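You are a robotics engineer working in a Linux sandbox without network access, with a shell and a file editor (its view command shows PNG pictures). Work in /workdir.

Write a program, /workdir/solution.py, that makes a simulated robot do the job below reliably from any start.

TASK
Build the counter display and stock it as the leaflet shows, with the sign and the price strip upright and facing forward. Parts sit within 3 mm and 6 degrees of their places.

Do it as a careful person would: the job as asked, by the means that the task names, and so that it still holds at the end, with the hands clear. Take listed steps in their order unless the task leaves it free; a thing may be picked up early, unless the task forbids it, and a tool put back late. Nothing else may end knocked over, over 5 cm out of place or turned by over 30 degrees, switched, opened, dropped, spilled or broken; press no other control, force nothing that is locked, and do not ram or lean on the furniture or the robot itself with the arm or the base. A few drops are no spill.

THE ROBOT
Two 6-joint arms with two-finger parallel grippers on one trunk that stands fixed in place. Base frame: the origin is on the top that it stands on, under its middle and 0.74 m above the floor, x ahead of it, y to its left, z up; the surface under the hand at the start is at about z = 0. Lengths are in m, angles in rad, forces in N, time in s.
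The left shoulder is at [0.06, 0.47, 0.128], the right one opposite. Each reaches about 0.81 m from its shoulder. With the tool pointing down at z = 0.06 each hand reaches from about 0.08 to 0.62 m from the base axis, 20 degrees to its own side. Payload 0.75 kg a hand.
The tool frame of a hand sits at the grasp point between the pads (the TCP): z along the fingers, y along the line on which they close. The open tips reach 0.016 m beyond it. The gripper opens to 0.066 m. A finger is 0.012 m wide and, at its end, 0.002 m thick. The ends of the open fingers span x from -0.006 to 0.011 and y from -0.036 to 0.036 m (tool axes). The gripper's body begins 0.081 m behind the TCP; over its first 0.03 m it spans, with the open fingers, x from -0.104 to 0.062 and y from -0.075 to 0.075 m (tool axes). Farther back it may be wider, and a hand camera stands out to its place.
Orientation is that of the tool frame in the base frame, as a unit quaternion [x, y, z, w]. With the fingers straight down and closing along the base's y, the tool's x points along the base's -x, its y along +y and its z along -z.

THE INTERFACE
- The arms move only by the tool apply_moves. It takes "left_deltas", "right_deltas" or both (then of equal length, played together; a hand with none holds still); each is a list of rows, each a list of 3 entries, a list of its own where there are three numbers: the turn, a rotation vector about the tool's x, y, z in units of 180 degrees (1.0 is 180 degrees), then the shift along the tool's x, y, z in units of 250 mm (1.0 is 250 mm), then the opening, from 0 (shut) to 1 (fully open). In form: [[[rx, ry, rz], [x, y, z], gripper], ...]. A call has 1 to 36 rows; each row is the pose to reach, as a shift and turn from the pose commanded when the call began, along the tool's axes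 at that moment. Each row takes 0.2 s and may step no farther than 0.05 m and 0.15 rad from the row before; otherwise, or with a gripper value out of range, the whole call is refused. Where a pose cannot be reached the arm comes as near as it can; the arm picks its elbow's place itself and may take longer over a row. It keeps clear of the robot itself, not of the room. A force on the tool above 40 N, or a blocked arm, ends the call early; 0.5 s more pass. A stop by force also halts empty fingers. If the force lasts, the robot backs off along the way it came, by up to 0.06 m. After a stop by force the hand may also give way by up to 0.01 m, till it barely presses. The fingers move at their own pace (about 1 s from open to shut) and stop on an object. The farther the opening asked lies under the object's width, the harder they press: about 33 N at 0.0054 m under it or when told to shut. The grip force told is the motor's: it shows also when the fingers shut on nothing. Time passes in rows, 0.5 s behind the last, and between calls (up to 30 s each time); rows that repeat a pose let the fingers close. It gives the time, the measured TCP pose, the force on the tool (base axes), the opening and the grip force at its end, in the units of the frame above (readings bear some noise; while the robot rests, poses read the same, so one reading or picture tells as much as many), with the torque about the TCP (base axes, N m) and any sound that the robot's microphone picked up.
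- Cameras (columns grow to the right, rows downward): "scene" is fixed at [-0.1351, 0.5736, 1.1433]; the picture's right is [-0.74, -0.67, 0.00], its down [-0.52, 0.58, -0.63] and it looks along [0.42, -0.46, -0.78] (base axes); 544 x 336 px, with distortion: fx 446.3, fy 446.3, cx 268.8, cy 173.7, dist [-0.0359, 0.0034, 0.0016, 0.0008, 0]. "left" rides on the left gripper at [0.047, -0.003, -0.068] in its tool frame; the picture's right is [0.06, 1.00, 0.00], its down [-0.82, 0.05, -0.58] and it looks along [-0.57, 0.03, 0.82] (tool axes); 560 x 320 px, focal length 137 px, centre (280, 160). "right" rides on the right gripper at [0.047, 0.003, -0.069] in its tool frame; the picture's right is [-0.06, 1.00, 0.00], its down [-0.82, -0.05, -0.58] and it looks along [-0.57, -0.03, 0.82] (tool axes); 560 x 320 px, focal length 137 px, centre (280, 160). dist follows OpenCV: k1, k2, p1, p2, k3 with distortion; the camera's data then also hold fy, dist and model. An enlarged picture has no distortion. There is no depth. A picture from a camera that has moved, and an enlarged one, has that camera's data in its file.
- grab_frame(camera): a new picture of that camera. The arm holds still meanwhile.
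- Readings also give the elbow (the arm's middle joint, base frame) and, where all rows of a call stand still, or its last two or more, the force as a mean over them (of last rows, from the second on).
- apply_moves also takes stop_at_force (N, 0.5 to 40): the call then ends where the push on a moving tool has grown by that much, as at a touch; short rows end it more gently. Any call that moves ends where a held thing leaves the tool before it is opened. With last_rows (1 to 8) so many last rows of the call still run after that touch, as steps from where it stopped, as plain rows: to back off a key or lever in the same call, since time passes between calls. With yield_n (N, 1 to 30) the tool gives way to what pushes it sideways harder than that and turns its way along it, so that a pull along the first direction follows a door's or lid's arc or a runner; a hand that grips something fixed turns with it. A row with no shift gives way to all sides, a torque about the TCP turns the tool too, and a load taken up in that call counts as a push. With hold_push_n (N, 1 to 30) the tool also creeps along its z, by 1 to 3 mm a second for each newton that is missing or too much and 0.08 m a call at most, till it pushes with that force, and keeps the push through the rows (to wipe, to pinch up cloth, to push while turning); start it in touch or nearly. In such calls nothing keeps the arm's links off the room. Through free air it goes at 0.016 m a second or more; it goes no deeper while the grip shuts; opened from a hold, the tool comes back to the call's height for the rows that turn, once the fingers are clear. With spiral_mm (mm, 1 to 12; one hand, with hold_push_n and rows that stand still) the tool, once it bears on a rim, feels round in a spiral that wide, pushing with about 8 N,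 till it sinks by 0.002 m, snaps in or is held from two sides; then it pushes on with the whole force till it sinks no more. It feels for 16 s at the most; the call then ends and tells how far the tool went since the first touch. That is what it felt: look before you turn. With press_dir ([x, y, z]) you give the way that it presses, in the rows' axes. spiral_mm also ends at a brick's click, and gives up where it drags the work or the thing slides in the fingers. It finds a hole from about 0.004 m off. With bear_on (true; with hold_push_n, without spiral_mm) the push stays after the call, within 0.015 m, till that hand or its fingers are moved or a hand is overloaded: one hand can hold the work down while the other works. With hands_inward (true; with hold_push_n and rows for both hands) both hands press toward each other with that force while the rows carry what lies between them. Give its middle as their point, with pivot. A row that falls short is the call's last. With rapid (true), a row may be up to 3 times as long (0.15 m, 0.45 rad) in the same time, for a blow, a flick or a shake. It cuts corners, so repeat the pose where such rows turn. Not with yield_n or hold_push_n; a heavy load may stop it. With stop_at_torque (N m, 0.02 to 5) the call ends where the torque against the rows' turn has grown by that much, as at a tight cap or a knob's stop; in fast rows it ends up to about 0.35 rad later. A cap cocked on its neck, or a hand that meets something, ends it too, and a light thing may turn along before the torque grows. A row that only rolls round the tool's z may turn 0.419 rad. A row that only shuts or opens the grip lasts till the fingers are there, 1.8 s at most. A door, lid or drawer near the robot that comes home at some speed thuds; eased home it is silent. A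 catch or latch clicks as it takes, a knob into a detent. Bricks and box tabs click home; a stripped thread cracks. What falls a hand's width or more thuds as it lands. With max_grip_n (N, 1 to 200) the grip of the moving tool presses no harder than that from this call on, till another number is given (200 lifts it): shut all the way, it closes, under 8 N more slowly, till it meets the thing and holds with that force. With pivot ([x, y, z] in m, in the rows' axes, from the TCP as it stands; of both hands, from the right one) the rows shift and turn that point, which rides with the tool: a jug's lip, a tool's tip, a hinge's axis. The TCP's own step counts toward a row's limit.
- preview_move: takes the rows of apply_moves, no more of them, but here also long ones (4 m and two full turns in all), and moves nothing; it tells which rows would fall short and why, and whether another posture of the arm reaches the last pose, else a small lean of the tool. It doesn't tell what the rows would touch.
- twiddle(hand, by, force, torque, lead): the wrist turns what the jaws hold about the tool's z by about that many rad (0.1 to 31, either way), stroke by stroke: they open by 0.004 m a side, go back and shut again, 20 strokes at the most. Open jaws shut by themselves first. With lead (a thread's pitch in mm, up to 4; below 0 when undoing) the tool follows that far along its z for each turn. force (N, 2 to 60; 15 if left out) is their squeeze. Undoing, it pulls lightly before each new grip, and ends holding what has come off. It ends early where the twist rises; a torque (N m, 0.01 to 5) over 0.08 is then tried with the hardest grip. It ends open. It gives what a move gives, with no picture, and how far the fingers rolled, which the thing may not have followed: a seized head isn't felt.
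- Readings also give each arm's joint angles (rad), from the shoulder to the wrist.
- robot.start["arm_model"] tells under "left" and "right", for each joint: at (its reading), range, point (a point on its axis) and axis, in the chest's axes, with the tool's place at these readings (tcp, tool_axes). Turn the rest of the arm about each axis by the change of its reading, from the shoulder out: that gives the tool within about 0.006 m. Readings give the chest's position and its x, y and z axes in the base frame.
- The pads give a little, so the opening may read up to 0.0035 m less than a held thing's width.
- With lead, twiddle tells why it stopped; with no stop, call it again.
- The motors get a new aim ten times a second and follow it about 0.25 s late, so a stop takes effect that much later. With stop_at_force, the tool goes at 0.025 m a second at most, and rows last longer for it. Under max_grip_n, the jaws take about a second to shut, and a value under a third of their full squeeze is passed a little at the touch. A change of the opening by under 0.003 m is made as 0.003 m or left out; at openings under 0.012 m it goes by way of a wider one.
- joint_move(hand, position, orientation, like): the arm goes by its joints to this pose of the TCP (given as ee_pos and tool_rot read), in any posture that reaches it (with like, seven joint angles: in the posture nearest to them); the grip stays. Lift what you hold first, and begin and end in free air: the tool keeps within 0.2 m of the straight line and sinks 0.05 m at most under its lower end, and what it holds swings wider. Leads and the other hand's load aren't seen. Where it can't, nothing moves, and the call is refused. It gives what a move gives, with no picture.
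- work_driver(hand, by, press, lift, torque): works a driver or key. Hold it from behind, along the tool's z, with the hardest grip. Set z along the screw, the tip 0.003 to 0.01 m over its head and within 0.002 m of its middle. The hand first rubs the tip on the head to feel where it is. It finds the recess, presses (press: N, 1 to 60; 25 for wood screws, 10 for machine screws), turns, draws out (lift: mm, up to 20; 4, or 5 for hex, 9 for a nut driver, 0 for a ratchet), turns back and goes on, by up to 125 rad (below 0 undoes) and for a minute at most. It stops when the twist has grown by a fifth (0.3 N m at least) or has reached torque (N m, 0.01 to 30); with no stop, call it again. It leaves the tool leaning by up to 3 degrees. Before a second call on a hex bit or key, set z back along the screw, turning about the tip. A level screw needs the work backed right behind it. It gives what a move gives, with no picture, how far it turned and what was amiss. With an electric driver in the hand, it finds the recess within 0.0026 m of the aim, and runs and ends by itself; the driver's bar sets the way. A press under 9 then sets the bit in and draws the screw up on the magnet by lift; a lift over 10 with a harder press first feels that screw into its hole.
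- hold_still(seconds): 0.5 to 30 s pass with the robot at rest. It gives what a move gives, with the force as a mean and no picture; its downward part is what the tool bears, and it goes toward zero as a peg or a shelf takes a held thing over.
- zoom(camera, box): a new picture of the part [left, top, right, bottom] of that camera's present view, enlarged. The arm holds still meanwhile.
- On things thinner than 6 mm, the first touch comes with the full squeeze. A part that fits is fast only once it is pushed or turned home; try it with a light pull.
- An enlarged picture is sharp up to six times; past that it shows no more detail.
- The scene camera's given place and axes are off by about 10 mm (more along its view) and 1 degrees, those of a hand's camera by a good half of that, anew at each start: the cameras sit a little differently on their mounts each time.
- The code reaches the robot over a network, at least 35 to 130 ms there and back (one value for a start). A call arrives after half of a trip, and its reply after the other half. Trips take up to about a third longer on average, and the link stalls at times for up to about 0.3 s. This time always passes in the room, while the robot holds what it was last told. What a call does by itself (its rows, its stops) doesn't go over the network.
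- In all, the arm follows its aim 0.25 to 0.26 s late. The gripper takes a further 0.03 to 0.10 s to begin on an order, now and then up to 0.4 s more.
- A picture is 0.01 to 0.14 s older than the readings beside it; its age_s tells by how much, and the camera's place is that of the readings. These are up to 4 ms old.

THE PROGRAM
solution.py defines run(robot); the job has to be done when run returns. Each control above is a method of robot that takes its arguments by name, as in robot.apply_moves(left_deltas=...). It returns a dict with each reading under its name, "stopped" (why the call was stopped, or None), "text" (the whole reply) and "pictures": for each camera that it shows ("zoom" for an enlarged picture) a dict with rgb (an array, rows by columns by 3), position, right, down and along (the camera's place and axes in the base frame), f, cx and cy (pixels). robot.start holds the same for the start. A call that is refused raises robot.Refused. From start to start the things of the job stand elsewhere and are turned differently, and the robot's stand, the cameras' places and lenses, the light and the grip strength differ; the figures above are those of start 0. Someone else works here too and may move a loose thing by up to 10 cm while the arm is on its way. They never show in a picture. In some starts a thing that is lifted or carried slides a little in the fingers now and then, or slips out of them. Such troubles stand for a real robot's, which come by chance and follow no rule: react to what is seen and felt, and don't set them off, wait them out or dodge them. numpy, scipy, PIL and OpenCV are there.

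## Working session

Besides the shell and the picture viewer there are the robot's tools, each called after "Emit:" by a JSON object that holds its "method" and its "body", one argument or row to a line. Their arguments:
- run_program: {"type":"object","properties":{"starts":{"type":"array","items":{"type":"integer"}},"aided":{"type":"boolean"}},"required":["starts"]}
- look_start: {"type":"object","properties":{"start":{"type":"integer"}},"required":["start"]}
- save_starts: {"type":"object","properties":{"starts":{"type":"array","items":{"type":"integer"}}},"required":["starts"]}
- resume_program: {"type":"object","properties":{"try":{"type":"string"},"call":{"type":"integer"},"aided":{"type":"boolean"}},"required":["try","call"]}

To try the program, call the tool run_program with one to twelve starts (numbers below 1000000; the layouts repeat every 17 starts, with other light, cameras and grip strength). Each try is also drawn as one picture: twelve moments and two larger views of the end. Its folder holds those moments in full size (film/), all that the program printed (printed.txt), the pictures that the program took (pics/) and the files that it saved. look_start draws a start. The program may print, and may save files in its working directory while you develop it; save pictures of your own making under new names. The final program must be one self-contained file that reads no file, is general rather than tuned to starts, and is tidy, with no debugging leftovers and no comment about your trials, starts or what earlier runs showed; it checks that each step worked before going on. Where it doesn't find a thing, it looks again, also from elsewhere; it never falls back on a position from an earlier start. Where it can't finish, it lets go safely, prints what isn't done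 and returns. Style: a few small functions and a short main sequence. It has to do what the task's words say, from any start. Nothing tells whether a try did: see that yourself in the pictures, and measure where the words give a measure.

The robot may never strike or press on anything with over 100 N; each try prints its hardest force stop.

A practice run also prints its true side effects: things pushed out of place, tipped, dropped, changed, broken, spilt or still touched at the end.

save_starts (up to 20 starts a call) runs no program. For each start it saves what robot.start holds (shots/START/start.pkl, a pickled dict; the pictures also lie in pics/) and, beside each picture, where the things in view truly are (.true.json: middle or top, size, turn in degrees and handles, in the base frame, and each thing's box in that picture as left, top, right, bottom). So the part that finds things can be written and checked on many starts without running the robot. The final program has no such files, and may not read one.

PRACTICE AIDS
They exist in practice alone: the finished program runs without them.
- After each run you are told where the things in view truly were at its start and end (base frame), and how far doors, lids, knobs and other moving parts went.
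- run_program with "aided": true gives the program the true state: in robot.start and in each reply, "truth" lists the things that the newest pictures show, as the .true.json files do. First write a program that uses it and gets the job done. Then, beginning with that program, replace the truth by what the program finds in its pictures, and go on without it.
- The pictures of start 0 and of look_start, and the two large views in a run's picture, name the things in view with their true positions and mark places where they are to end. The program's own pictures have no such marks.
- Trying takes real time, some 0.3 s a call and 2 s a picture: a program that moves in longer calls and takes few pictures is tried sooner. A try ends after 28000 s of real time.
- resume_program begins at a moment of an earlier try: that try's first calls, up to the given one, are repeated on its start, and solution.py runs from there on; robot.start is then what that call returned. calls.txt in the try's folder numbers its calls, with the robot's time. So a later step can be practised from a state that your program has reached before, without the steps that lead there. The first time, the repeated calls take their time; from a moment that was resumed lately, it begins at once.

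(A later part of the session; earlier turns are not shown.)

```bash
cd /workdir && cat src/5_things.py && cat src/6_cell.py && cat build.py ed.py
```

```text
# ---------------------------------------------------------------- the parts and how to hold them

PINCH = np.array([2.7, 0, 10]) * MM
Grasp = namedtuple('Grasp', 'T width cost lean', defaults=[np.eye(4)])


def pinches(width, points, azimuths, tilts, cost=0):
    """Grasps, in a thing's axes, that pinch it at one of the points (mm); the first point is the best."""
    grasps = []
    for point, azimuth, tilt in itertools.product(np.array(points) * MM, azimuths, tilts):
        T = pose(point, lean(azimuth, tilt)) @ pose(-PINCH)
        awkward = 1.2 * (1 + T[2, 2]) + 0.3 * (tilt > 0) + 8 * norm(point - np.array(points[0]) * MM)
        grasps.append(Grasp(T, width * MM, cost + awkward))
    return grasps


def yaws(degrees):
    return [pose(turn=rz(a * DEG)) for a in degrees]


def resting(shape, degrees, turn=np.eye(3), level=0):
    """Poses in which the shape, so turned, rests at that level (mm) with its middle over the origin."""
    T = pose(turn=turn) @ pose(-shape.centre)
    return [yaw @ raised(T, level * MM - apply(T, shape.points)[:, 2].min()) for yaw in yaws(degrees)]


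class Thing(Body):
    """A part of the display. Its seat is in the plinth's axes. It comes to it from `ahead` in front and sinks in by
    `depth`, the last `drop` by itself (all in mm). It may rest in each of the groups of poses; `alike` are the
    turns that leave it the same. A thing that `slides` is not centred by its seat."""

    def __init__(self, name, shape, seat, depth, grasps, rests, alike=(0,), supports=(), drop=0, ahead=0,
                 slides=False):
        super().__init__(None, shape)
        self.name, self.seat, self.supports = name, pose(np.array(seat) * MM), supports
        self.depth, self.drop, self.ahead = depth * MM, drop * MM, ahead * MM
        self.slides, self.stands = slides, len(alike) > 1
        self.grasps = sorted(grasps, key=lambda grasp: grasp.cost)
        self.rests, self.alike, self.round = rests, yaws(alike), len(alike) > 2
        self.found, self.propped, self.done, self.troubles = False, False, False, 0
        self.home = self.stop = self.grasp = None

    @property
    def toppled(self):
        """Whether it lies on its side, or did so when the hand that holds it took it."""
        return self.round and bool((self.home if isinstance(self.parent, Arm) else self.T)[2, 2] < 0.5)

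    def lose(self):
        """Notes that it has left the fingers; it is to be sought first where it was picked up."""
        self.put(self.home)
        self.found = False

    @contextlib.contextmanager
    def blamed(self):
        """Counts a failure of the enclosed steps as one of this thing's troubles."""
        try:
            yield
        except Exception:
            self.troubles += 1
            raise


ALL_ROUND, SQUARE = range(0, 360, 10), np.arange(-9, 10, 3)


def side_part(name, y):
    """A stepped side; it has some play in its slot, so the hand may lean a little as it takes it."""
    grasps = pinches(6, [(8, 0, 60), (-3, 0, 50), (16, 0, 48)], (0, 180), range(-55, 56, 5))
    play = [pose(turn=rx(a * DEG)) for a in (-3.5, 3.5)]
    grasps += [grasp._replace(lean=T, cost=grasp.cost + 0.25) for grasp in grasps for T in play]
    lying = [resting(SIDE, range(0, 360, 6), rx(a * DEG)) for a in (90, -90)]
    return Thing(f'{name} side', SIDE, (15, y, 6), 14, grasps, [resting(SIDE, 90 + SQUARE, level=4), *lying])


def board_part(colour, well, x, z, sides):
    """A step board, held across its width or else by the wall between its middle wells."""
    shape, grasps = board_shape(colour, well), pinches(48, [(0, 0, 10.5)], (90,), range(-40, 41, 5))
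    grasps += pinches(52 - 2 * well, [(0, 0, 13)], (0,), range(-40, 41, 5), cost=2)
    rests = [resting(shape, range(0, 180, 3))]
    return Thing(f'{colour} board', shape, (x, 0, z), 13, grasps, rests, (0, 180), sides, ahead=8)


def plate_part(name, shape, seat, depth, points, **more):
    rests = [resting(shape, SQUARE, level=4), resting(shape, range(0, 180, 3), ry(90 * DEG))]
    return Thing(name, shape, seat, depth, pinches(4, points, (90, 270), range(-60, 61, 10)), rests, **more)


def stock_part(name, shape, seat, width, height, board, ahead):
    rests = [resting(shape, (0,)), resting(shape, ALL_ROUND, ry(90 * DEG))]
    grasps = pinches(width, [(0, 0, height)], (0,), range(-90, 91, 10))
    return Thing(name, shape, seat, 9, grasps, rests, ALL_ROUND, [board], ahead=ahead)


def parts_of_display():
    """The parts in the order of the leaflet's steps."""
    sides = [side_part('right', -105), side_part('left', 105)]
    white, green = board_part('white', 19, -25, 42, sides), board_part('green', 16, 25, 82, sides)
    strip = plate_part('price strip', STRIP, (-64, 0, 6), 14, [(0, 0, 34), (0, 30, 34)], drop=7, ahead=3)
    sign = plate_part('sign', SIGN, (61, 0, 110), 40, [(0, y, 76) for y in (0, 25, 50, 75)], supports=sides,
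                      drop=2, slides=True)
    sprays = [stock_part('spray', SPRAY, (25, y, 87), 30, 28, green, 0) for y in WELLS]
    jars = [stock_part(f'{colour} jar', jar_shape(colour), (-25, y, 47), 36, 25, white, 3)
            for colour, y in zip(('red', 'orange', 'teal', 'purple'), WELLS)]
    return [*sides, white, green, strip, sign, *sprays, *jars]


# ---------------------------------------------------------------- moving about and looking

class Obstacles:
    """What an arm has to keep clear of: the table, bodies, and the balls of the other arm."""

    def __init__(self, bodies, balls=np.array([[0, 0, -1, 0]])):
        solids = [[planes @ inv(body.T) for planes, _, hollow in body.shape.parts if not hollow] for body in bodies]
        parts = sum(solids, [])
        self.planes, self.balls = np.vstack(parts), balls
        self.parts, self.bodies = (np.cumsum([0] + [len(group) for group in groups[:-1]]) for groups in (parts, solids))

    def distances(self, points):
        """From each point to each body."""
        to_parts = np.maximum.reduceat(points @ self.planes[:, :3].T + self.planes[:, 3], self.parts, 1)
        return np.minimum.reduceat(to_parts, self.bodies, 1)

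    def gaps(self, balls):
        """The room between the balls and each obstacle."""
        centres = balls[:, :3]
        robot = (cdist(centres, self.balls[:, :3]) - self.balls[:, 3]).min(1) - 0.01
        return (np.c_[self.distances(centres), robot, centres[:, 2]] - balls[:, 3:]).min(0)

    def gap(self, balls):
        return self.gaps(balls).min()


def strain(q):
    """How awkward a posture is: a nearly straight elbow, or joints near their ends."""
    room = np.minimum(q - LIMITS[0], LIMITS[1] - q) / [0.06, 0.1, 0.1, 0.3, 0.25, 0.3]
    return 4 * max(0, 1.0 - q[2]) ** 2 + np.maximum(0, 1 - room) ** 2 @ [1.5, 0.5, 0.5, 0.5, 0.5, 0.5]


class Passage:
    """An arm's way, with what it holds, from where it is to a pose."""

    def __init__(self, arm, held, T, obstacles):
        self.arm, self.obstacles, self.start, self.goal = arm, obstacles, arm.q, arm.joints(T)
        self.load = np.vstack([np.zeros((0, 3))] + [apply(thing.local, thing.shape.points[::5]) for thing in held])
        self.ends = np.array([arm.T[:3, 3], T[:3, 3]])
        rooms = self.gaps(self.start), self.gaps(self.goal)
        self.rooms = np.array([np.minimum(room, max(room.min(), 7 * MM)) for room in rooms]) - 1.5 * MM

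    def gaps(self, q):
        carried = np.c_[apply(self.arm.tool(q), self.load), np.zeros(len(self.load))]
        return self.obstacles.gaps(np.vstack([self.arm.balls(q, self.arm.width), carried]))

    def clear(self, a, b, growth):
        """Whether the swing between two postures leaves room enough; the need grows from the passage's ends on."""
        for q in RANDOM.permutation(self.arm.swing(a, b, 0.008)[:-1]):
            away = norm(self.arm.tool(q)[:3, 3] - self.ends, axis=1, keepdims=True)
            needed = np.minimum((self.rooms + growth * away).min(0), 0.02)
            if not allowed(q, 0.022 * (away.min() < 0.05)) or (self.gaps(q) < needed).any():
                return False
        return True

    def detours(self, room):
        """Random postures with that much room, ever farther off the straight way."""
        for reach in np.linspace(0.02, 0.32, 1000):
            share = np.clip(RANDOM.uniform(-0.3, 1.3), 0, 1)
            T = raised(self.arm.tool(self.start + (self.goal - self.start) * share), RANDOM.uniform(0, 4 * reach))
            q = self.arm.joints(T @ twist(RANDOM.normal(0, np.repeat([reach / 2, reach * 2], 3))))
            if allowed(q) and self.gaps(q).min() > room:
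                yield q

    def route(self, growth, room):
        """Postures with clear swings between them, if any are found: two trees grow toward each other."""
        def link(tree, q):
            nearest = sorted(tree, key=lambda way: len(way) + norm(way[-1] - q))[:4]
            return next((way + [q] for way in nearest if self.clear(way[-1], q, growth)), None)

        if self.clear(self.start, self.goal, growth):
            return [self.start, self.goal]
        trees = [[self.start]], [[self.goal]]
        for q in self.detours(room):
            links = [link(tree, q) for tree in trees]
            if all(links):
                return links[0] + links[1][-2::-1]
            for tree, way in zip(trees, links):
                tree += [way] * bool(way)


class Cell:
    """The robot and what is known of the table."""

    def __init__(self, robot):
        self.robot, self.arms = robot, [Arm(robot, 'left'), Arm(robot, 'right')]
        self.plinth, self.things = Body(None, PLINTH), parts_of_display()
        self.sign = next(thing for thing in self.things if thing.shape is SIGN)
        self.fixtures, self.unseen = {}, True

    def other(self, arm):
        return self.arms[arm is self.arms[0]]

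    def held_by(self, arm):
        return [thing for thing in self.things if thing.parent is arm]

    def bodies(self):
        return [body for body in (self.plinth, *self.things) if body.local is not None]

    def obstacles(self, arm, alone=False, without=None):
        """The other arm counts with room to go up and down, unless it will be out of the way."""
        bodies = [body for body in self.bodies() if body.parent is not arm and body is not without]
        bodies += list(self.fixtures.values()) + [Body(self.plinth.T, UNSEEN)] * self.unseen
        balls = self.other(arm).balls(self.other(arm).q, self.other(arm).width)
        swept = np.vstack([balls + [0, 0, z, 0] for z in (-0.025, 0.035)])
        return Obstacles(bodies) if alone else Obstacles(bodies, swept)

    def travel(self, arm, T):
        """Takes the tool and what it holds to a pose, by the joints and round what is in the way."""
        if not arm.in_step:
            arm.get_in_step()
        passage = Passage(arm, self.held_by(arm), T, self.obstacles(arm))
        way = passage.route(0.12, 0.025) or passage.route(0.03, 0.012)
        if not way:
            raise Trouble(f'there is no clear way for the {arm.name} arm')
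        arm.follow([q for a, b in zip(way, way[1:]) for q in [a, *arm.swing(a, b)]])
        arm.get_in_step()

    def park(self, arm):
        T = pose((0.27, -0.5 * arm.sign, 0.34 if self.held_by(arm) else 0.24), lean(0, 10))
        if norm(arm.T[:3, 3] - T[:3, 3]) > 0.02:
            self.travel(arm, T)

    def robot_balls(self, arm, q):
        """The robot's parts that can hide something from this arm's camera."""
        other = self.other(arm)
        return np.vstack([hand_balls(arm.tool(q), arm.width)[:2 * len(FINGER)], other.balls(other.q, other.width)])

    def look(self, arm, points=None, camera=None):
        """A picture from the arm's camera, enlarged round the points if there are any."""
        if points is None:
            picture = self.robot.grab_frame(camera=arm.name)['pictures'][arm.name]
        else:
            seen = apply(inv(arm.T @ arm.eye), points)
            uv = np.clip(FRAME / 2 + arm.focal * seen[:, :2] / np.maximum(seen[:, 2:], 0.01), 0, FRAME)
            half = FRAME / 2 * np.clip(((np.ptp(uv, axis=0) + 14) / FRAME).max(), 1 / 5, 1)
            middle = np.clip((uv.min(0) + uv.max(0)) / 2, half, FRAME - half)
            corners = np.r_[middle - half, middle + half].tolist()
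            reply = self.robot.zoom(camera=arm.name, box=corners)
            DEV['truth'] = DEV.get('truth', [])[-3:] + [reply.get('truth', [])]  #dev
            picture = reply['pictures']['zoom']
        q0 = arm.q  #dev
        arm.read_camera(picture)
        DEV.setdefault('moves', []).append(dict(arm='look' + arm.name, jump=untwist(inv(arm.tool(q0)) @ arm.T), q=arm.q))  #dev
        return View(picture, camera or Body(arm.T @ arm.eye), arm.white, self.robot_balls(arm, arm.q))

    def viewpoints(self, arm, targets, distances, tilts, count):
        """Random free poses of the tool whose camera sees a target just beside the fingertips, with their views."""
        obstacles = self.obstacles(arm)
        blank = {'rgb': np.zeros((*FRAME[::-1], 3), np.uint8), 'f': arm.focal, 'cx': FRAME[0] / 2, 'cy': FRAME[1] / 2}
        for target in RANDOM.choice(targets, count):
            R = lean(RANDOM.uniform(0, 360), RANDOM.uniform(*tilts), RANDOM.uniform(-180, 180))
            T = pose(target - R @ (arm.eye[:3, 3] + np.array([-0.15, 0, 0.99]) * RANDOM.uniform(*distances)), R)
            q = arm.joints(T)
            if allowed(q) and strain(q) < 0.6 and obstacles.gap(arm.balls(q, OPEN)) > 0.022:
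                yield T, View(blank, Body(T @ arm.eye), arm.white, self.robot_balls(arm, q))

    def visit(self, arm, choices):
        """Goes to the best of the (score, pose) choices to which there is a way."""
        for _, T in sorted(choices, key=lambda choice: -choice[0])[:4]:
            with contextlib.suppress(Trouble):
                return self.travel(arm, T)
            print('visit failed')  #dev
        raise Trouble(f'the {arm.name} arm finds no place to look from')


# ---------------------------------------------------------------- getting to know the table

LOOSE, CAMERA = spread(1, 0.8), spread(1.5, 0.4)
PLINTH_RESTS = resting(PLINTH, range(-39, 40, 3))


def on_table(body):
    """The spread of a body that can slide and turn on the table; a round one is not turned about its own axis, and
    the height and tilt of one that is propped on something are not sure either."""
    up = body.T[2, :3] ** 2
    flat = spread(10 - 9.7 * up, 0.1 + 4.9 * up * [1, 1, not getattr(body, 'round', False)])
    return np.maximum(flat, spread(6, 6) * getattr(body, 'propped', False))


def share_out(things, shape, way):
    """Lets the like things of that shape take each other's places, so that they stand in their order along a way."""
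    twins = [thing for thing in things if thing.shape is shape and thing.T[2, 3] < 0.03]
    for thing, T in zip(twins, sorted([twin.T for twin in twins], key=lambda T: T[:2, 3] @ way)):
        thing.put(T)


class Surveyor(Cell):
    """Finds out where the cameras, the fingers and the parts are."""

    def find_plinth(self):
        """A first idea of where the plinth is, which also tells roughly where the leaflets stand."""
        for arm in self.arms * 4:
            T, score = search(PLINTH, PLINTH_RESTS, [self.look(arm)])[0]
            print('plinth', round(score, 2))  #dev
            if score > 0.3:
                break
            arm.go(raised(arm.T, 0.03) @ pose(turn=rz(0.25 * arm.sign)))
        else:
            raise Trouble('the plinth is not to be seen')
        self.plinth.put(T)
        self.fixtures = {'leaflet': Body(T @ pose((0.13, -0.36, 0)), LEAFLET), 'next': Body(T, NEIGHBOURS),
                         'leaflet end': Body(T @ pose((0.13, -0.27, 0)), LEAFLET),
                         'far leaflet': Body(T @ pose((0.15, 0.63, 0)), LEAFLET),
                         'pole': Body(np.eye(4), POLE, self.arms[0].base),
                         **{arm.name: Body(pose(arm.shoulder * [1, 1, 0]), ARM_BASE, arm.base) for arm in self.arms}}

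    def sight_plinth(self, arm):
        """From where the plinth shows, learns where the arm's camera is; gives how far off it was reckoned."""
        view = self.look(arm, self.plinth.points(9) if len(arm.sightings) > 3 else None)
        reckoned = view.camera.T
        for T in [self.plinth.T] + [T for T, _ in search(PLINTH, PLINTH_RESTS, [view])[:3]]:
            view.camera.put(self.plinth.T @ inv(T) @ reckoned)
            share, covariance = fit([view], {view.camera: spread(15, 4)}, [self.plinth], [self.plinth],
                                    (20, 14, 8, 4, 2, 2))
            print('cal', arm.name, round(share[self.plinth], 2), dev_gap(reckoned, view.camera.T))  #dev
            if share[self.plinth] > 0.72:
                arm.calibrate(view.camera.T, covariance)
                return norm((view.camera.T @ inv(reckoned) @ self.plinth.T - self.plinth.T)[:3, 3])
        return np.inf

    def calibrate(self, arm):
        """Looks at the plinth from many sides, till it shows where it is expected."""
        self.sight_plinth(arm)
        self.park(self.other(arm))
        for _ in range(20):
            choices = []
            for T, view in self.viewpoints(arm, [self.plinth.T[:3, 3] + [0, 0, 0.02]], (0.2, 0.32), (0, 50), 500):
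                q, shown = arm.joints(T), view.shows(self.plinth.points(25), [self.plinth]).mean()
                novelty = min([norm((q - seen) * [3, 2, 2, 1, 1, 0.5]) for seen, _, _ in arm.sightings] + [1.5])
                choices.append((shown ** 3 * novelty - 0.03 * norm(q - arm.q), T))
            self.visit(arm, choices)
            if self.sight_plinth(arm) < 4 * MM and len(arm.sightings) >= 9:
                return
        raise Trouble(f'the {arm.name} camera does not make out the plinth')

    def get_ready(self):
        """Finds the plinth and calibrates both arms on it."""
        for arm in self.arms:
            arm.sightings = []
        self.find_plinth()
        for arm in self.arms:
            self.calibrate(arm)

    def scan(self):
        """Pictures from places that together show all of the table and the leaflet."""
        def gain(view):
            near = np.minimum(1, 0.35 / norm(points - view.camera.T[:3, 3], axis=1))
            return view.shows(points, self.bodies()) * near ** 3

        drawings = apply(self.fixtures['leaflet'].T, [point for point, _, _ in LEAFLET.probes[::4]])
        points = np.vstack([TABLE[22:180:11, 30:290:11].reshape(-1, 3) + [0, 0, 0.02], drawings])
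        seen, views, self.unseen = np.zeros(len(points)), [], True
        for arm, count in zip(self.arms[::-1], (7, 4)):
            self.park(self.other(arm))
            for _ in range(0 if self.held_by(arm) else count):
                places = self.viewpoints(arm, points[points[:, 1] * arm.sign < 0.15], (0.28, 0.42), (0, 30), 500)
                self.visit(arm, [((gain(view) * 0.3 ** seen).sum(), T) for T, view in places])
                views.append(self.look(arm))
                seen += gain(views[-1])
        self.unseen = False
        return views

    def guesses(self, thing, last, views):
        """Poses at which the thing may be, with scores and whether it would be propped: where it last was, where
        its colours show, and after trouble also its seat or on top of something. Where the leaflet or another thing
        stands, or a twin last stood, is left out."""
        def off_leaflet(T):
            return LEAFLET.is_outside(apply(inv(self.fixtures['leaflet'].T) @ T, thing.shape.centre))

        def free(T):
            inner = apply(T, thing.shape.points[::9] * 0.9 + thing.shape.centre * 0.1)
            return off_leaflet(T) and others.distances(inner).min() > 0

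        twins = [Body(T, twin.shape) for twin, T in last.items() if twin.shape is thing.shape and twin is not thing]
        others, middle = Obstacles(self.bodies() + twins), pose(thing.shape.centre)
        if thing in last:
            yield last[thing], 0.3, thing.propped
        for group in thing.rests:
            peaks = search(thing.shape, group, views)
            yield from [(T, score, False) for T, score in peaks if score > 0.07 and free(T)][:4]
        if thing.troubles and not thing.found and all(support.done for support in thing.supports):
            yield self.plinth.T @ thing.seat, 0.15, False
        if thing.troubles and thing.stands:
            peaks = search(thing.shape, [raised(T, 0.02) for T in thing.rests[0]], views)
            starts = [raised(T, -0.02) for T, _ in peaks if off_leaflet(T)][:5]
            for T, score in sorted(search_aloft(thing.shape, starts, views), key=lambda found: -found[1])[:2]:
                for roll in (0, 20, -20, 40, -40):
                    yield T @ middle @ pose(turn=ry(roll * DEG)) @ inv(middle), score, True

    def match(self, body, T, views):
        """Fits the body from that pose on; gives the share of its edges that the views show."""
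        body.put(T)
        reaches = (9, 7, 5, 4, 3, 3) if getattr(body, 'propped', False) else (9, 5, 3)
        return fit(views, {body: on_table(body)}, [body], self.bodies(), reaches)[0][body]

    def seek(self, thing, last, views):
        """Puts the thing where its colours and edges show best; tells whether it was found."""
        best, place, propped = 0, None, False
        for T, score, thing.propped in self.guesses(thing, last, views):
            share = self.match(thing, T, views) if score * 0.7 > best else 0
            if share: print('   seek', thing.name, round(score, 2), round(share, 2), T[:3, 3].round(3))  #dev
            if share > 0.12 and share * score > best:
                best, place, propped = share * score, thing.T, thing.propped
            if share > 0.6:
                break
        thing.put(place)
        thing.propped = propped
        return best > 0

    def locate(self, views):
        """Finds the plinth and the parts that are not yet in place; a part that does not show is marked so."""
        loose = [thing for thing in self.things if not thing.done and thing.parent not in self.arms]
        last = {body: body.T for body in self.bodies()}
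        if not any(self.match(self.plinth, T, views) > 0.3
                   for T in (self.plinth.T, search(PLINTH, PLINTH_RESTS, views)[0][0])):
            self.plinth.put(last[self.plinth])
            raise Trouble('the plinth is not to be seen')
        for thing in loose:
            thing.put(None)
        for thing in loose:
            thing.found = self.seek(thing, last, views)
        for thing in loose:
            if not thing.found:
                thing.put(last.get(thing))
        found = [thing for thing in loose if thing.found]
        fit(views, {view.camera: CAMERA for view in views} | {thing: on_table(thing) / 3 for thing in found},
            [self.plinth, *found], self.bodies(), (4, 2))
        share_out(found, SIDE, (0.3, 1))
        share_out(found, SPRAY, (0.3, -1))

    def locate_leaflet(self, views):
        """The leaflet is known by its drawings."""
        T, score = search(LEAFLET, [pose(turn=self.fixtures['leaflet'].T[:3, :3])], views)[0]
        if score > 0.2:
            self.fixtures['leaflet'] = self.fixtures['leaflet end'] = Body(T, LEAFLET)

    def survey(self):
        """Looks the table over and finds everything on it; the rack is where the sign stands at first."""
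        views = self.scan()
        dev_survey(self, views)  #dev
        self.locate_leaflet(views)
        self.locate(views)
        if 'rack' not in self.fixtures and self.sign.found:
            self.fixtures['rack'] = Body(pose(self.sign.T[:3, 3], self.plinth.T[:3, :3]), RACK)
        dev_located(self, views)  #dev
"""python3 build.py [extra files in src] ; 'final' strips the dev lines"""
import sys,glob,re
final='final' in sys.argv
extra=[a for a in sys.argv[1:] if a!='final']
files=sorted(glob.glob('src/[0-9]_*.py'))+([] if final else ['src/dev.py'])+['src/%s.py'%e for e in extra]
s=''.join(open(f).read() for f in files)
if final: s=''.join(l for l in s.splitlines(True) if not l.rstrip().endswith('#dev'))
open('solution.py','w').write(s); compile(s,'solution.py','exec'); print(len(s.splitlines()),'lines')
def edit(p,*pairs):
    s=open('src/'+p).read()
    for a,b in pairs:
        if isinstance(a,tuple):
            i=s.index(a[0]); j=s.index(a[1],i) if a[1] else len(s); s=s[:i]+b+s[j:]
        else:
            assert s.count(a)==1,(p,a,s.count(a))
            s=s.replace(a,b)
    open('src/'+p,'w').write(s)
```

```bash
cd /workdir && sed -n 45,195p src/7_job.py
```

```text
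    def seat_of(self, thing):
        """Where the thing's seat now is, going by what bears it."""
        shifts = [np.zeros(3)] * (not thing.supports)
        for support in thing.supports:
            points, rim = support.shape.points, thing.seat[:3, 3] + [0, 0, thing.depth]
            touch = np.clip(apply(inv(support.seat), rim), points.min(0), points.max(0))
            shifts.append(apply(support.T, touch) - apply(self.plinth.T @ support.seat, touch))
        return pose(np.mean(shifts, 0) * [1, 0.5 if thing.slides else 1, 0]) @ self.plinth.T @ thing.seat

    def plan(self, thing, start, end):
        """The cheapest way to move the thing between two poses with one grasp: its cost, the arm, the grasp, and
        the turn of the thing to which the grasp applies."""
        best, itself = (np.inf,), Obstacles([Body(raised(np.eye(4), 1), thing.shape)])
        around = {arm: self.obstacles(arm, alone=True, without=thing) for arm in self.arms}
        for grasp, arm in itertools.product(thing.grasps, self.arms):
            cost = grasp.cost + 0.5 * thing.troubles * RANDOM.random()
            if cost < best[0] and itself.gap(hand_balls(raised(grasp.T, 1), 0)[-len(GRIPPER):]) > -3 * MM:
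                cost += best_turn(arm, thing, raised(end, thing.drop), grasp.T, grasp.width + 4 * MM, around[arm])[0]
                if cost < best[0]:
                    take, turn = best_turn(arm, thing, start, grasp.lean @ grasp.T, grasp.width + GAPE, around[arm])
                    best = min(best, (cost + take, arm, grasp, turn), key=lambda plan: plan[0])
        return best

    @contextlib.contextmanager
    def foreseen(self, thing):
        """For planning: lets the parts that come before this one stand in their seats."""
        earlier = {t: (t.local, t.parent) for t in self.things[:self.things.index(thing)] if not t.done}
        for t in earlier:
            t.put(self.plinth.T @ t.seat)
        yield
        for t in earlier:
            t.local, t.parent = earlier[t]

    def clear_spots(self, thing):
        """Random poses in which the thing would stand free on the table, or lie there if it has toppled."""
        obstacles = self.obstacles(self.arms[0], alone=True, without=thing)
        rests = itertools.cycle([np.eye(4)] + thing.rests[-1][:1] * thing.toppled)
        for x, y, yaw in RANDOM.uniform((-0.25, -0.45, 0), (0.2, 0.15, 2 * np.pi), (6000, 3)):
            T = self.plinth.T @ pose((x, y, 0), rz(yaw)) @ next(rests)
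            if obstacles.distances(apply(T, thing.shape.points[::15])).min() > (0.05 if thing.round else 0.02):
                yield T

    def stopovers(self, thing):
        """Places where the thing can be left for a while: clear spots, or for a side the other one's free slot."""
        sides = [side for side in self.things if side.shape is thing.shape is SIDE]
        slots = [self.seat_of(side) for side in sides if side is not thing]
        free = [T for T in slots if all(aside(side, T) > 0.02 for side in sides if side.found)]
        return self.clear_spots(thing) if thing.stands else free

    def next_leg(self, thing):
        """The plan for the thing's next move, and where that ends if not at its seat."""
        def onward(T):
            with self.foreseen(thing):
                return self.plan(thing, T, self.seat_of(thing))

        direct = onward(thing.T)
        legs = [(direct[0], direct, None)]
        for count, T in enumerate(itertools.islice(self.stopovers(thing), 30 if thing.round else 200)):
            if thing.stands and min(leg[0] for leg in legs) < (1.4 + 0.1 * count if thing.round else 3 + 0.04 * count):
                break
            first = self.plan(thing, thing.T, T)
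            if first[0] < np.inf:
                legs.append((1 + first[0] + onward(T)[0], first, T))
        cost, plan, stop = min(legs, key=lambda leg: leg[0])
        if cost == np.inf:
            raise Trouble(f'neither arm can take the {thing.name} to its place')
        print('==', thing.name, plan[1].name, round(cost, 2), 'direct', round(direct[0], 2), 'tilt', round(np.degrees(np.arcsin(-plan[2].T[2, 0]))), (apply(plan[2].T, PINCH) / MM).round(), None if stop is None else stop[:3, 3].round(3))  #dev
        return plan[1:], stop

    def sight(self, thing, arm, reaches):
        """Takes a close look at a thing that stands, and fits it from several places if the first fit is poor."""
        start, view, results = thing.T, self.look(arm, thing.points(5)), []
        for x, y in ((0, 0), (12, 0), (-12, 0), (0, 12), (0, -12)):
            thing.put(pose(start[:3, :3] @ (x, y, 0) * [MM, MM, 0]) @ start, thing.parent)
            share, _ = fit([view], {thing: on_table(thing)}, [thing], self.bodies(), reaches)
            results.append((share[thing] - 0.1 * bool(results), thing.T))
            print('pick look', round(share[thing], 2), dev_gap(start, thing.T))  #dev
            if share[thing] > 0.5:
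                break
        share, T = max(results, key=lambda result: result[0])
        thing.put(T if share > 0.25 else start, thing.parent)
        dev_show(self, [view], [thing], 'pick')  #dev
        if share <= 0.25:
            raise Trouble(f'the {thing.name} is not where it was')

    def grip(self, thing, arm, grasp, turn):
        """Comes down on the thing in steps, looking after each, and pinches it."""
        def tool(height=0):
            return raised(thing.T @ grasp.lean @ grasp.T, height)

        thing.put(thing.T @ turn, thing.parent)
        self.park(self.other(arm))
        self.travel(arm, tool(CLEAR))
        arm.jaws(grasp.width + GAPE)
        self.sight(thing, arm, (10, 6, 3, 1.5, 1))
        for height in (0.022, 0):
            arm.go(tool(height), 0.012)
            self.sight(thing, arm, (4, 2.5, 1.5, 1))
        if not arm.settle(tool()):
            raise Trouble(f'the {arm.name} hand does not get down to the {thing.name}')
        arm.jaws(0)
        print('grip', arm.width, dev_gap(tool(), arm.T))  #dev
        if abs(arm.width + 1.2 * MM - grasp.width) > 2 * MM:
            raise Trouble(f'the fingers did not close on the {thing.name}')
        off = untwist(inv(tool()) @ arm.T) * [1, 0, 1, 0, 1, 0]
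        thing.home, thing.grasp = thing.T, grasp
        thing.put(arm.T @ inv(grasp.T @ twist(off)), arm)

    def pick(self, thing, arm, grasp, turn):
        self.grip(thing, arm, grasp, turn)
        try:
            arm.go(raised(arm.T, thing.depth + 0.025), 0.01)
        except Slip:
            thing.lose()
            raise
        self.fit_held(thing, [self.look(arm, thing.points(5))])

    def spot_for(self, thing, grasp):
        """A handy clear spot of the table for the held thing, with the tool at that pose in the thing's axes."""
        arm, obstacles = thing.parent, self.obstacles(thing.parent, alone=True)
        spots = list(itertools.islice(self.clear_spots(thing), 800))
        tools = [T @ grasp for T in spots]
        costs = [station(arm, T, CLEAR, OPEN, obstacles) + 0.2 * norm(arm.joints(T) - arm.q) for T in tools]
        if min(costs, default=np.inf) == np.inf:
            raise Trouble(f'there is no room to stand the {thing.name} on the table')
        return spots[np.argmin(costs)]

    def straighten(self, thing):
        """Turns a held plate back between the fingers: rocks it on to its foot on the table, under a light grip."""
        arm = thing.parent
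        meant = pose(apply(inv(thing.local), PINCH), thing.grasp.T[:3, :3]) @ pose(-PINCH)
        tool = self.spot_for(thing, meant) @ meant
        now, then = (apply(tool @ T, thing.shape.points) for T in (thing.local, inv(meant)))
        touch = pose((then - now)[now[:, 2].argmin()]) @ tool
        print('stand', thing.name, tool[:3, 3], dev_gap(inv(meant), thing.local))  #dev
        self.travel(arm, raised(touch, 0.025))
        arm.go(raised(touch, -2 * MM), 0.004, free=False)
        arm.jaws(0, force=5)
        arm.go(raised(tool, -4 * MM), 0.003, free=False)
        print('stood', dev_gap(tool @ inv(meant), arm.T @ inv(meant)), DEV['force'], arm.width)  #dev
        arm.jaws(0)
        thing.put(arm.T @ inv(meant), arm)
        arm.rise(CLEAR)

    def set_down(self, thing, T=None):
        """Stands the held thing on the table, at that pose or at any clear spot, and lets go."""
        arm = thing.parent
        T = self.spot_for(thing, inv(thing.local)) if T is None else T
        self.park(self.other(arm))
        self.travel(arm, raised(T, 0.035) @ inv(thing.local))
```

```bash
cd /workdir && cat src/1_geometry.py src/2_shapes.py; cat tmp/t8.py
```

```text
"""Builds and stocks the counter display with two arms.

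The arms first calibrate themselves on the plinth and survey the table. Each part is then picked up, carried and
worked into its seat, with both hand cameras telling where it is. After any trouble the table is surveyed anew.
"""
import contextlib
import functools
import itertools
from collections import namedtuple

import cv2
import numpy as np
from numpy.linalg import inv, norm
from scipy.ndimage import map_coordinates
from scipy.optimize import differential_evolution, least_squares
from scipy.spatial import ConvexHull
from scipy.spatial.distance import cdist
from scipy.spatial.transform import Rotation

MM, DEG = 1e-3, np.pi / 180
RANDOM = np.random.default_rng(0)


class Trouble(Exception):
    """A step did not work."""


class Slip(Trouble):
    """A held thing has slipped from the fingers."""


# ---------------------------------------------------------------- poses (4 x 4 matrices)

def pose(place=(0, 0, 0), turn=np.eye(3)):
    T = np.eye(4)
    T[:3, :3], T[:3, 3] = turn, place
    return T


def apply(T, points):
    return np.asarray(points, float) @ T[:3, :3].T + T[:3, 3]


def twist(x):
    return pose(x[:3], cv2.Rodrigues(np.array(x[3:], float))[0])


def untwist(T):
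    return np.r_[T[:3, 3], Rotation.from_matrix(T[:3, :3]).as_rotvec()]


def rx(a):
    return np.array([[1, 0, 0], [0, np.cos(a), -np.sin(a)], [0, np.sin(a), np.cos(a)]])


def ry(a):
    return np.array([[np.cos(a), 0, np.sin(a)], [0, 1, 0], [-np.sin(a), 0, np.cos(a)]])


def rz(a):
    return np.array([[np.cos(a), -np.sin(a), 0], [np.sin(a), np.cos(a), 0], [0, 0, 1]])


def lean(azimuth, tilt, roll=0):
    """Tool axes whose fingers point `tilt` degrees off straight down, toward `azimuth`."""
    return rz(azimuth * DEG) @ ry(np.pi - tilt * DEG) @ rz(roll * DEG)


def raised(T, height):
    return pose((0, 0, height)) @ T


def spread(shift, turn):
    """Standard deviations of a pose, from mm and degrees."""
    return np.r_[np.ones(3) * shift * MM, np.ones(3) * turn * DEG]


# ---------------------------------------------------------------- shapes of the things (mm)

def box(x0, x1, y0, y1, z0, z1, colour=None, hollow=False):
    ring = [(x0, y0), (x1, y0), (x1, y1), (x0, y1)]
    return [(*p, z0) for p in ring], [(*p, z1) for p in ring], colour, hollow


def drum(r0, r1, z0, z1, colour=None, hollow=False, y=0):
    angles = np.arange(28) * np.pi / 14
    low, high = ([(r * np.cos(a), y + r * np.sin(a), z) for a in angles] for r, z in ((r0, z0), (r1, z1)))
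    return low, high, colour, hollow


def edge_points(corners, hollow, pitch):
    """Evenly spaced points, with their tangents, along a part's edges; of a hollow part only its rim."""
    low, high = ((ring, np.roll(ring, 1, 0)) for ring in corners)
    for a, b in itertools.chain(*(zip(*ends) for ends in ([high] if hollow else [corners, low, high]))):
        count = max(1, round(norm(b - a) / pitch))
        yield from ((a + (b - a) * (k + 0.5) / count, (b - a) / norm(b - a)) for k in range(count))


class Shape:
    """Convex parts of one colour each, and points with tangents along their edges. Probes are weighted points just
    inside and (below 0) just outside of the edges. The origin is the middle of the foot."""

    def __init__(self, *parts, pitch=4):
        self.parts, self.probes, edges, pairs = [], [], [], []
        for low, high, colour, hollow in parts:
            corners = np.array([low, high]) * MM
            planes = np.unique(ConvexHull(np.vstack(corners)).equations.round(6), axis=0)
            broad = np.ptp(np.vstack(corners), axis=0) > 6.5 * MM
            self.parts.append((planes, colour, hollow))
            for point, tangent in edge_points(corners, hollow, pitch * MM):
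                edges.append((point, tangent))
                if colour not in (None, 'bottle') and broad[2] and not hollow:
                    outward = planes[np.abs(planes @ [*point, 1]) < 1e-5, :3].sum(0) * broad
                    pairs.append((point - 2 * MM * outward, point + 6 * MM * outward, tangent, colour))
        self.points, self.tangents = np.array(edges).swapaxes(0, 1)
        self.centre = (self.points.min(0) + self.points.max(0)) / 2
        self.radius = norm(self.points - self.centre, axis=1).max() + 3 * MM
        self.add_probes([pair for pair in pairs if self.is_outside(pair[1])])

    def is_outside(self, point):
        return all((planes @ [*point, 1]).max() > 0 for planes, _, _ in self.parts)

    def add_probes(self, pairs):
        """Keeps some of the pairs of points astride the edges; those on edges of a rare direction weigh more."""
        pairs = pairs[::len(pairs) // 90 + 1]
        for inside, outside, tangent, colour in pairs:
            weight = sum((tangent @ pair[2]) ** 2 for pair in pairs) ** -0.5
            self.probes += [(inside, colour, weight), (outside, colour, -weight)]


WELLS = (75, 25, -25, -75)


def board_shape(colour, well):
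    return Shape(box(-24, 24, -121, 121, 0, 14, colour),
                 *[box(-11, 11, y - 3.6, y + 3.6, 1, 14.05, colour, True) for y in (-105, 105)],
                 *[drum(well, well, 5, 14.05, colour, True, y) for y in WELLS])


def jar_shape(colour):
    return Shape(drum(17, 18, 0, 3.7, 'white'), drum(18, 18, 3.7, 20.7, colour), drum(18, 18, 20.7, 22.4, 'white'),
                 drum(18, 18, 22.4, 33.7, colour), pitch=2.5)


def leaflet_shape():
    """A board that leans back from its front edge, known by five of its drawings: their colour, middle (across and
    up the board), half length, half height and slant."""
    foot, top = ([(x, -214, z), (193, -214, z), (193, 214, z), (x, 214, z)] for x, z in ((-6, 0), (147, 265)))
    shape = Shape((foot, top, None, False), pitch=50)
    for colour, across, up, length, height, slant in (
            ('green', 152, 82, 45, 11, 0), ('green', 56, 213, 33, 6, 0.2), ('blue', 58, 104, 32, 8, 0.2),
            ('blue', 158, 227, 31, 12, 0.2), ('brown', -150, 195, 38, 13, 0.2)):
        for u, v in itertools.product((-1.25, -0.8, -0.4, 0, 0.4, 0.8, 1.25), (-1.7, -0.5, 0.5, 1.7)):
            point = ry(30 * DEG) @ [0, -across - u * length, up + v * height - slant * u * length]
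            shape.probes += [(point * MM, colour, 1 if max(abs(u), abs(v)) < 1 else -0.7)] * (min(abs(u), abs(v)) < 1)
    return shape


PLINTH = Shape(box(-76, 76, -125, 125, 0, 20, 'brown'), box(-66.55, -61.45, -91, 91, 6, 20.05, 'brown', True),
               *[box(-30.6, 60.6, y - 3.6, y + 3.6, 6, 20.05, 'brown', True) for y in (-105, 105)])
SIDE = Shape(*[box(x0, x1, -3, 3, z0, z1, 'wood') for x0, x1, z0, z1 in (
    (-45, 45, 0, 20), (-65, 57, 14, 36), (-50, -30, 30, 49), (-15, 57, 30, 76), (0, 20, 70, 89),
    (36, 57, 70, 104), (36, 43.5, 100, 144), (48.5, 57, 100, 144))], pitch=3)
SIGN = Shape(box(-2, 2, -115, 115, 0, 85, 'blue'), box(2, 2.02, -115, 115, 0, 85, 'wood', True))
STRIP = Shape(box(-2, 2, -90, 90, 0, 36, 'yellow'), box(2, 2.02, -90, 90, 0, 36, 'wood', True), pitch=3)
SPRAY = Shape(drum(12.5, 15, 0, 2.7, 'bottle'), drum(15, 15, 2.7, 15.3, 'bottle'), drum(15, 15, 15.3, 24.5, 'blue'),
              drum(15, 15, 24.5, 33.3, 'bottle'), drum(15, 13.4, 33.3, 36.8, 'bottle'),
              drum(13.4, 7, 36.8, 42, 'bottle'), drum(10.1, 10.1, 43.5, 56.8, 'lime'),
              drum(8, 8, 56.8, 77.7, 'lime'), pitch=2.5)
LEAFLET = leaflet_shape()

# room to keep clear of: the rack, the camera's pole, the arms' feet, the next work places, the table before its survey
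RACK = Shape(box(-235, 35, -135, 135, -4, 14), pitch=50)
POLE = Shape(drum(65, 65, 0, 70), drum(45, 45, 0, 900), pitch=1000)
ARM_BASE = Shape(drum(108, 108, 0, 25), pitch=1000)
NEIGHBOURS = Shape(box(-80, 500, 550, 900, 0, 150), box(-200, 500, -1000, -630, 0, 150), pitch=2000)
UNSEEN = Shape(box(-700, 700, -900, 900, 0, 85), box(-85, 135, 160, 410, 0, 155), pitch=2000)


class Body:
    """Something with a pose, which may ride on another body or in a hand."""

    def __init__(self, T, shape=None, parent=None):
        self.shape = shape
        self.put(T, parent)

    @property
    def T(self):
        return self.local if self.parent is None else self.parent.T @ self.local

    def put(self, T, parent=None):
        self.parent, self.local = parent, T if parent is None else inv(parent.T) @ T

    def points(self, step=1):
        return apply(self.T, self.shape.points[::step])
import re,glob,sys,numpy as np
short={'is not where it was':'moved','has not been found':'unfound','neither arm':'noarm','no clear way':'noway','did not close':'noclose','does not go in':'notin','is not where it should be':'heldfit','did not stay':'nostay','does not get down':'nodown','left the tool':'SLIP','force':'FORCE','can not be put':'cantput','no room':'noroom','come to sit':'nosit','no place to look':'nolook','out of reach':'reach'}
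for r in sorted(glob.glob('runs/%s_*'%sys.argv[1])):
    L=open(r+'/log.txt').read().split('\n'); out=[]; P=None
    for k,l in enumerate(L):
        if 'EXP drop' in l:
            name=re.search(r'drop (.*) at',l)[1]; tr=[]
            for m in L[k+1:k+9]:
                m=re.search(r'truth (.*?) \[(.*?)\] (\S+) (\S+) \[',m)
                if m: tr.append((eval(m[2]),int(m[4])))
            tr=[t for t in tr if name!='spray' or t[1]>3] or [(['stands?'],0)]
            out.append('\n   %s %s:'%(name,'; '.join('%s %d'%(' '.join(map(str,t[0])),t[1]) for t in tr[:2])))
        elif 'Trouble' in l and 'EXP' not in l:
            who=re.search(r'(white|green|spray|red|orange|teal|purple|sign|strip|side)',l)
            out.append((who[1][:2]+'.' if who else '')+next((v for s,v in short.items() if s in l),l[14:60]))
    print(r[-3:],*out)
```

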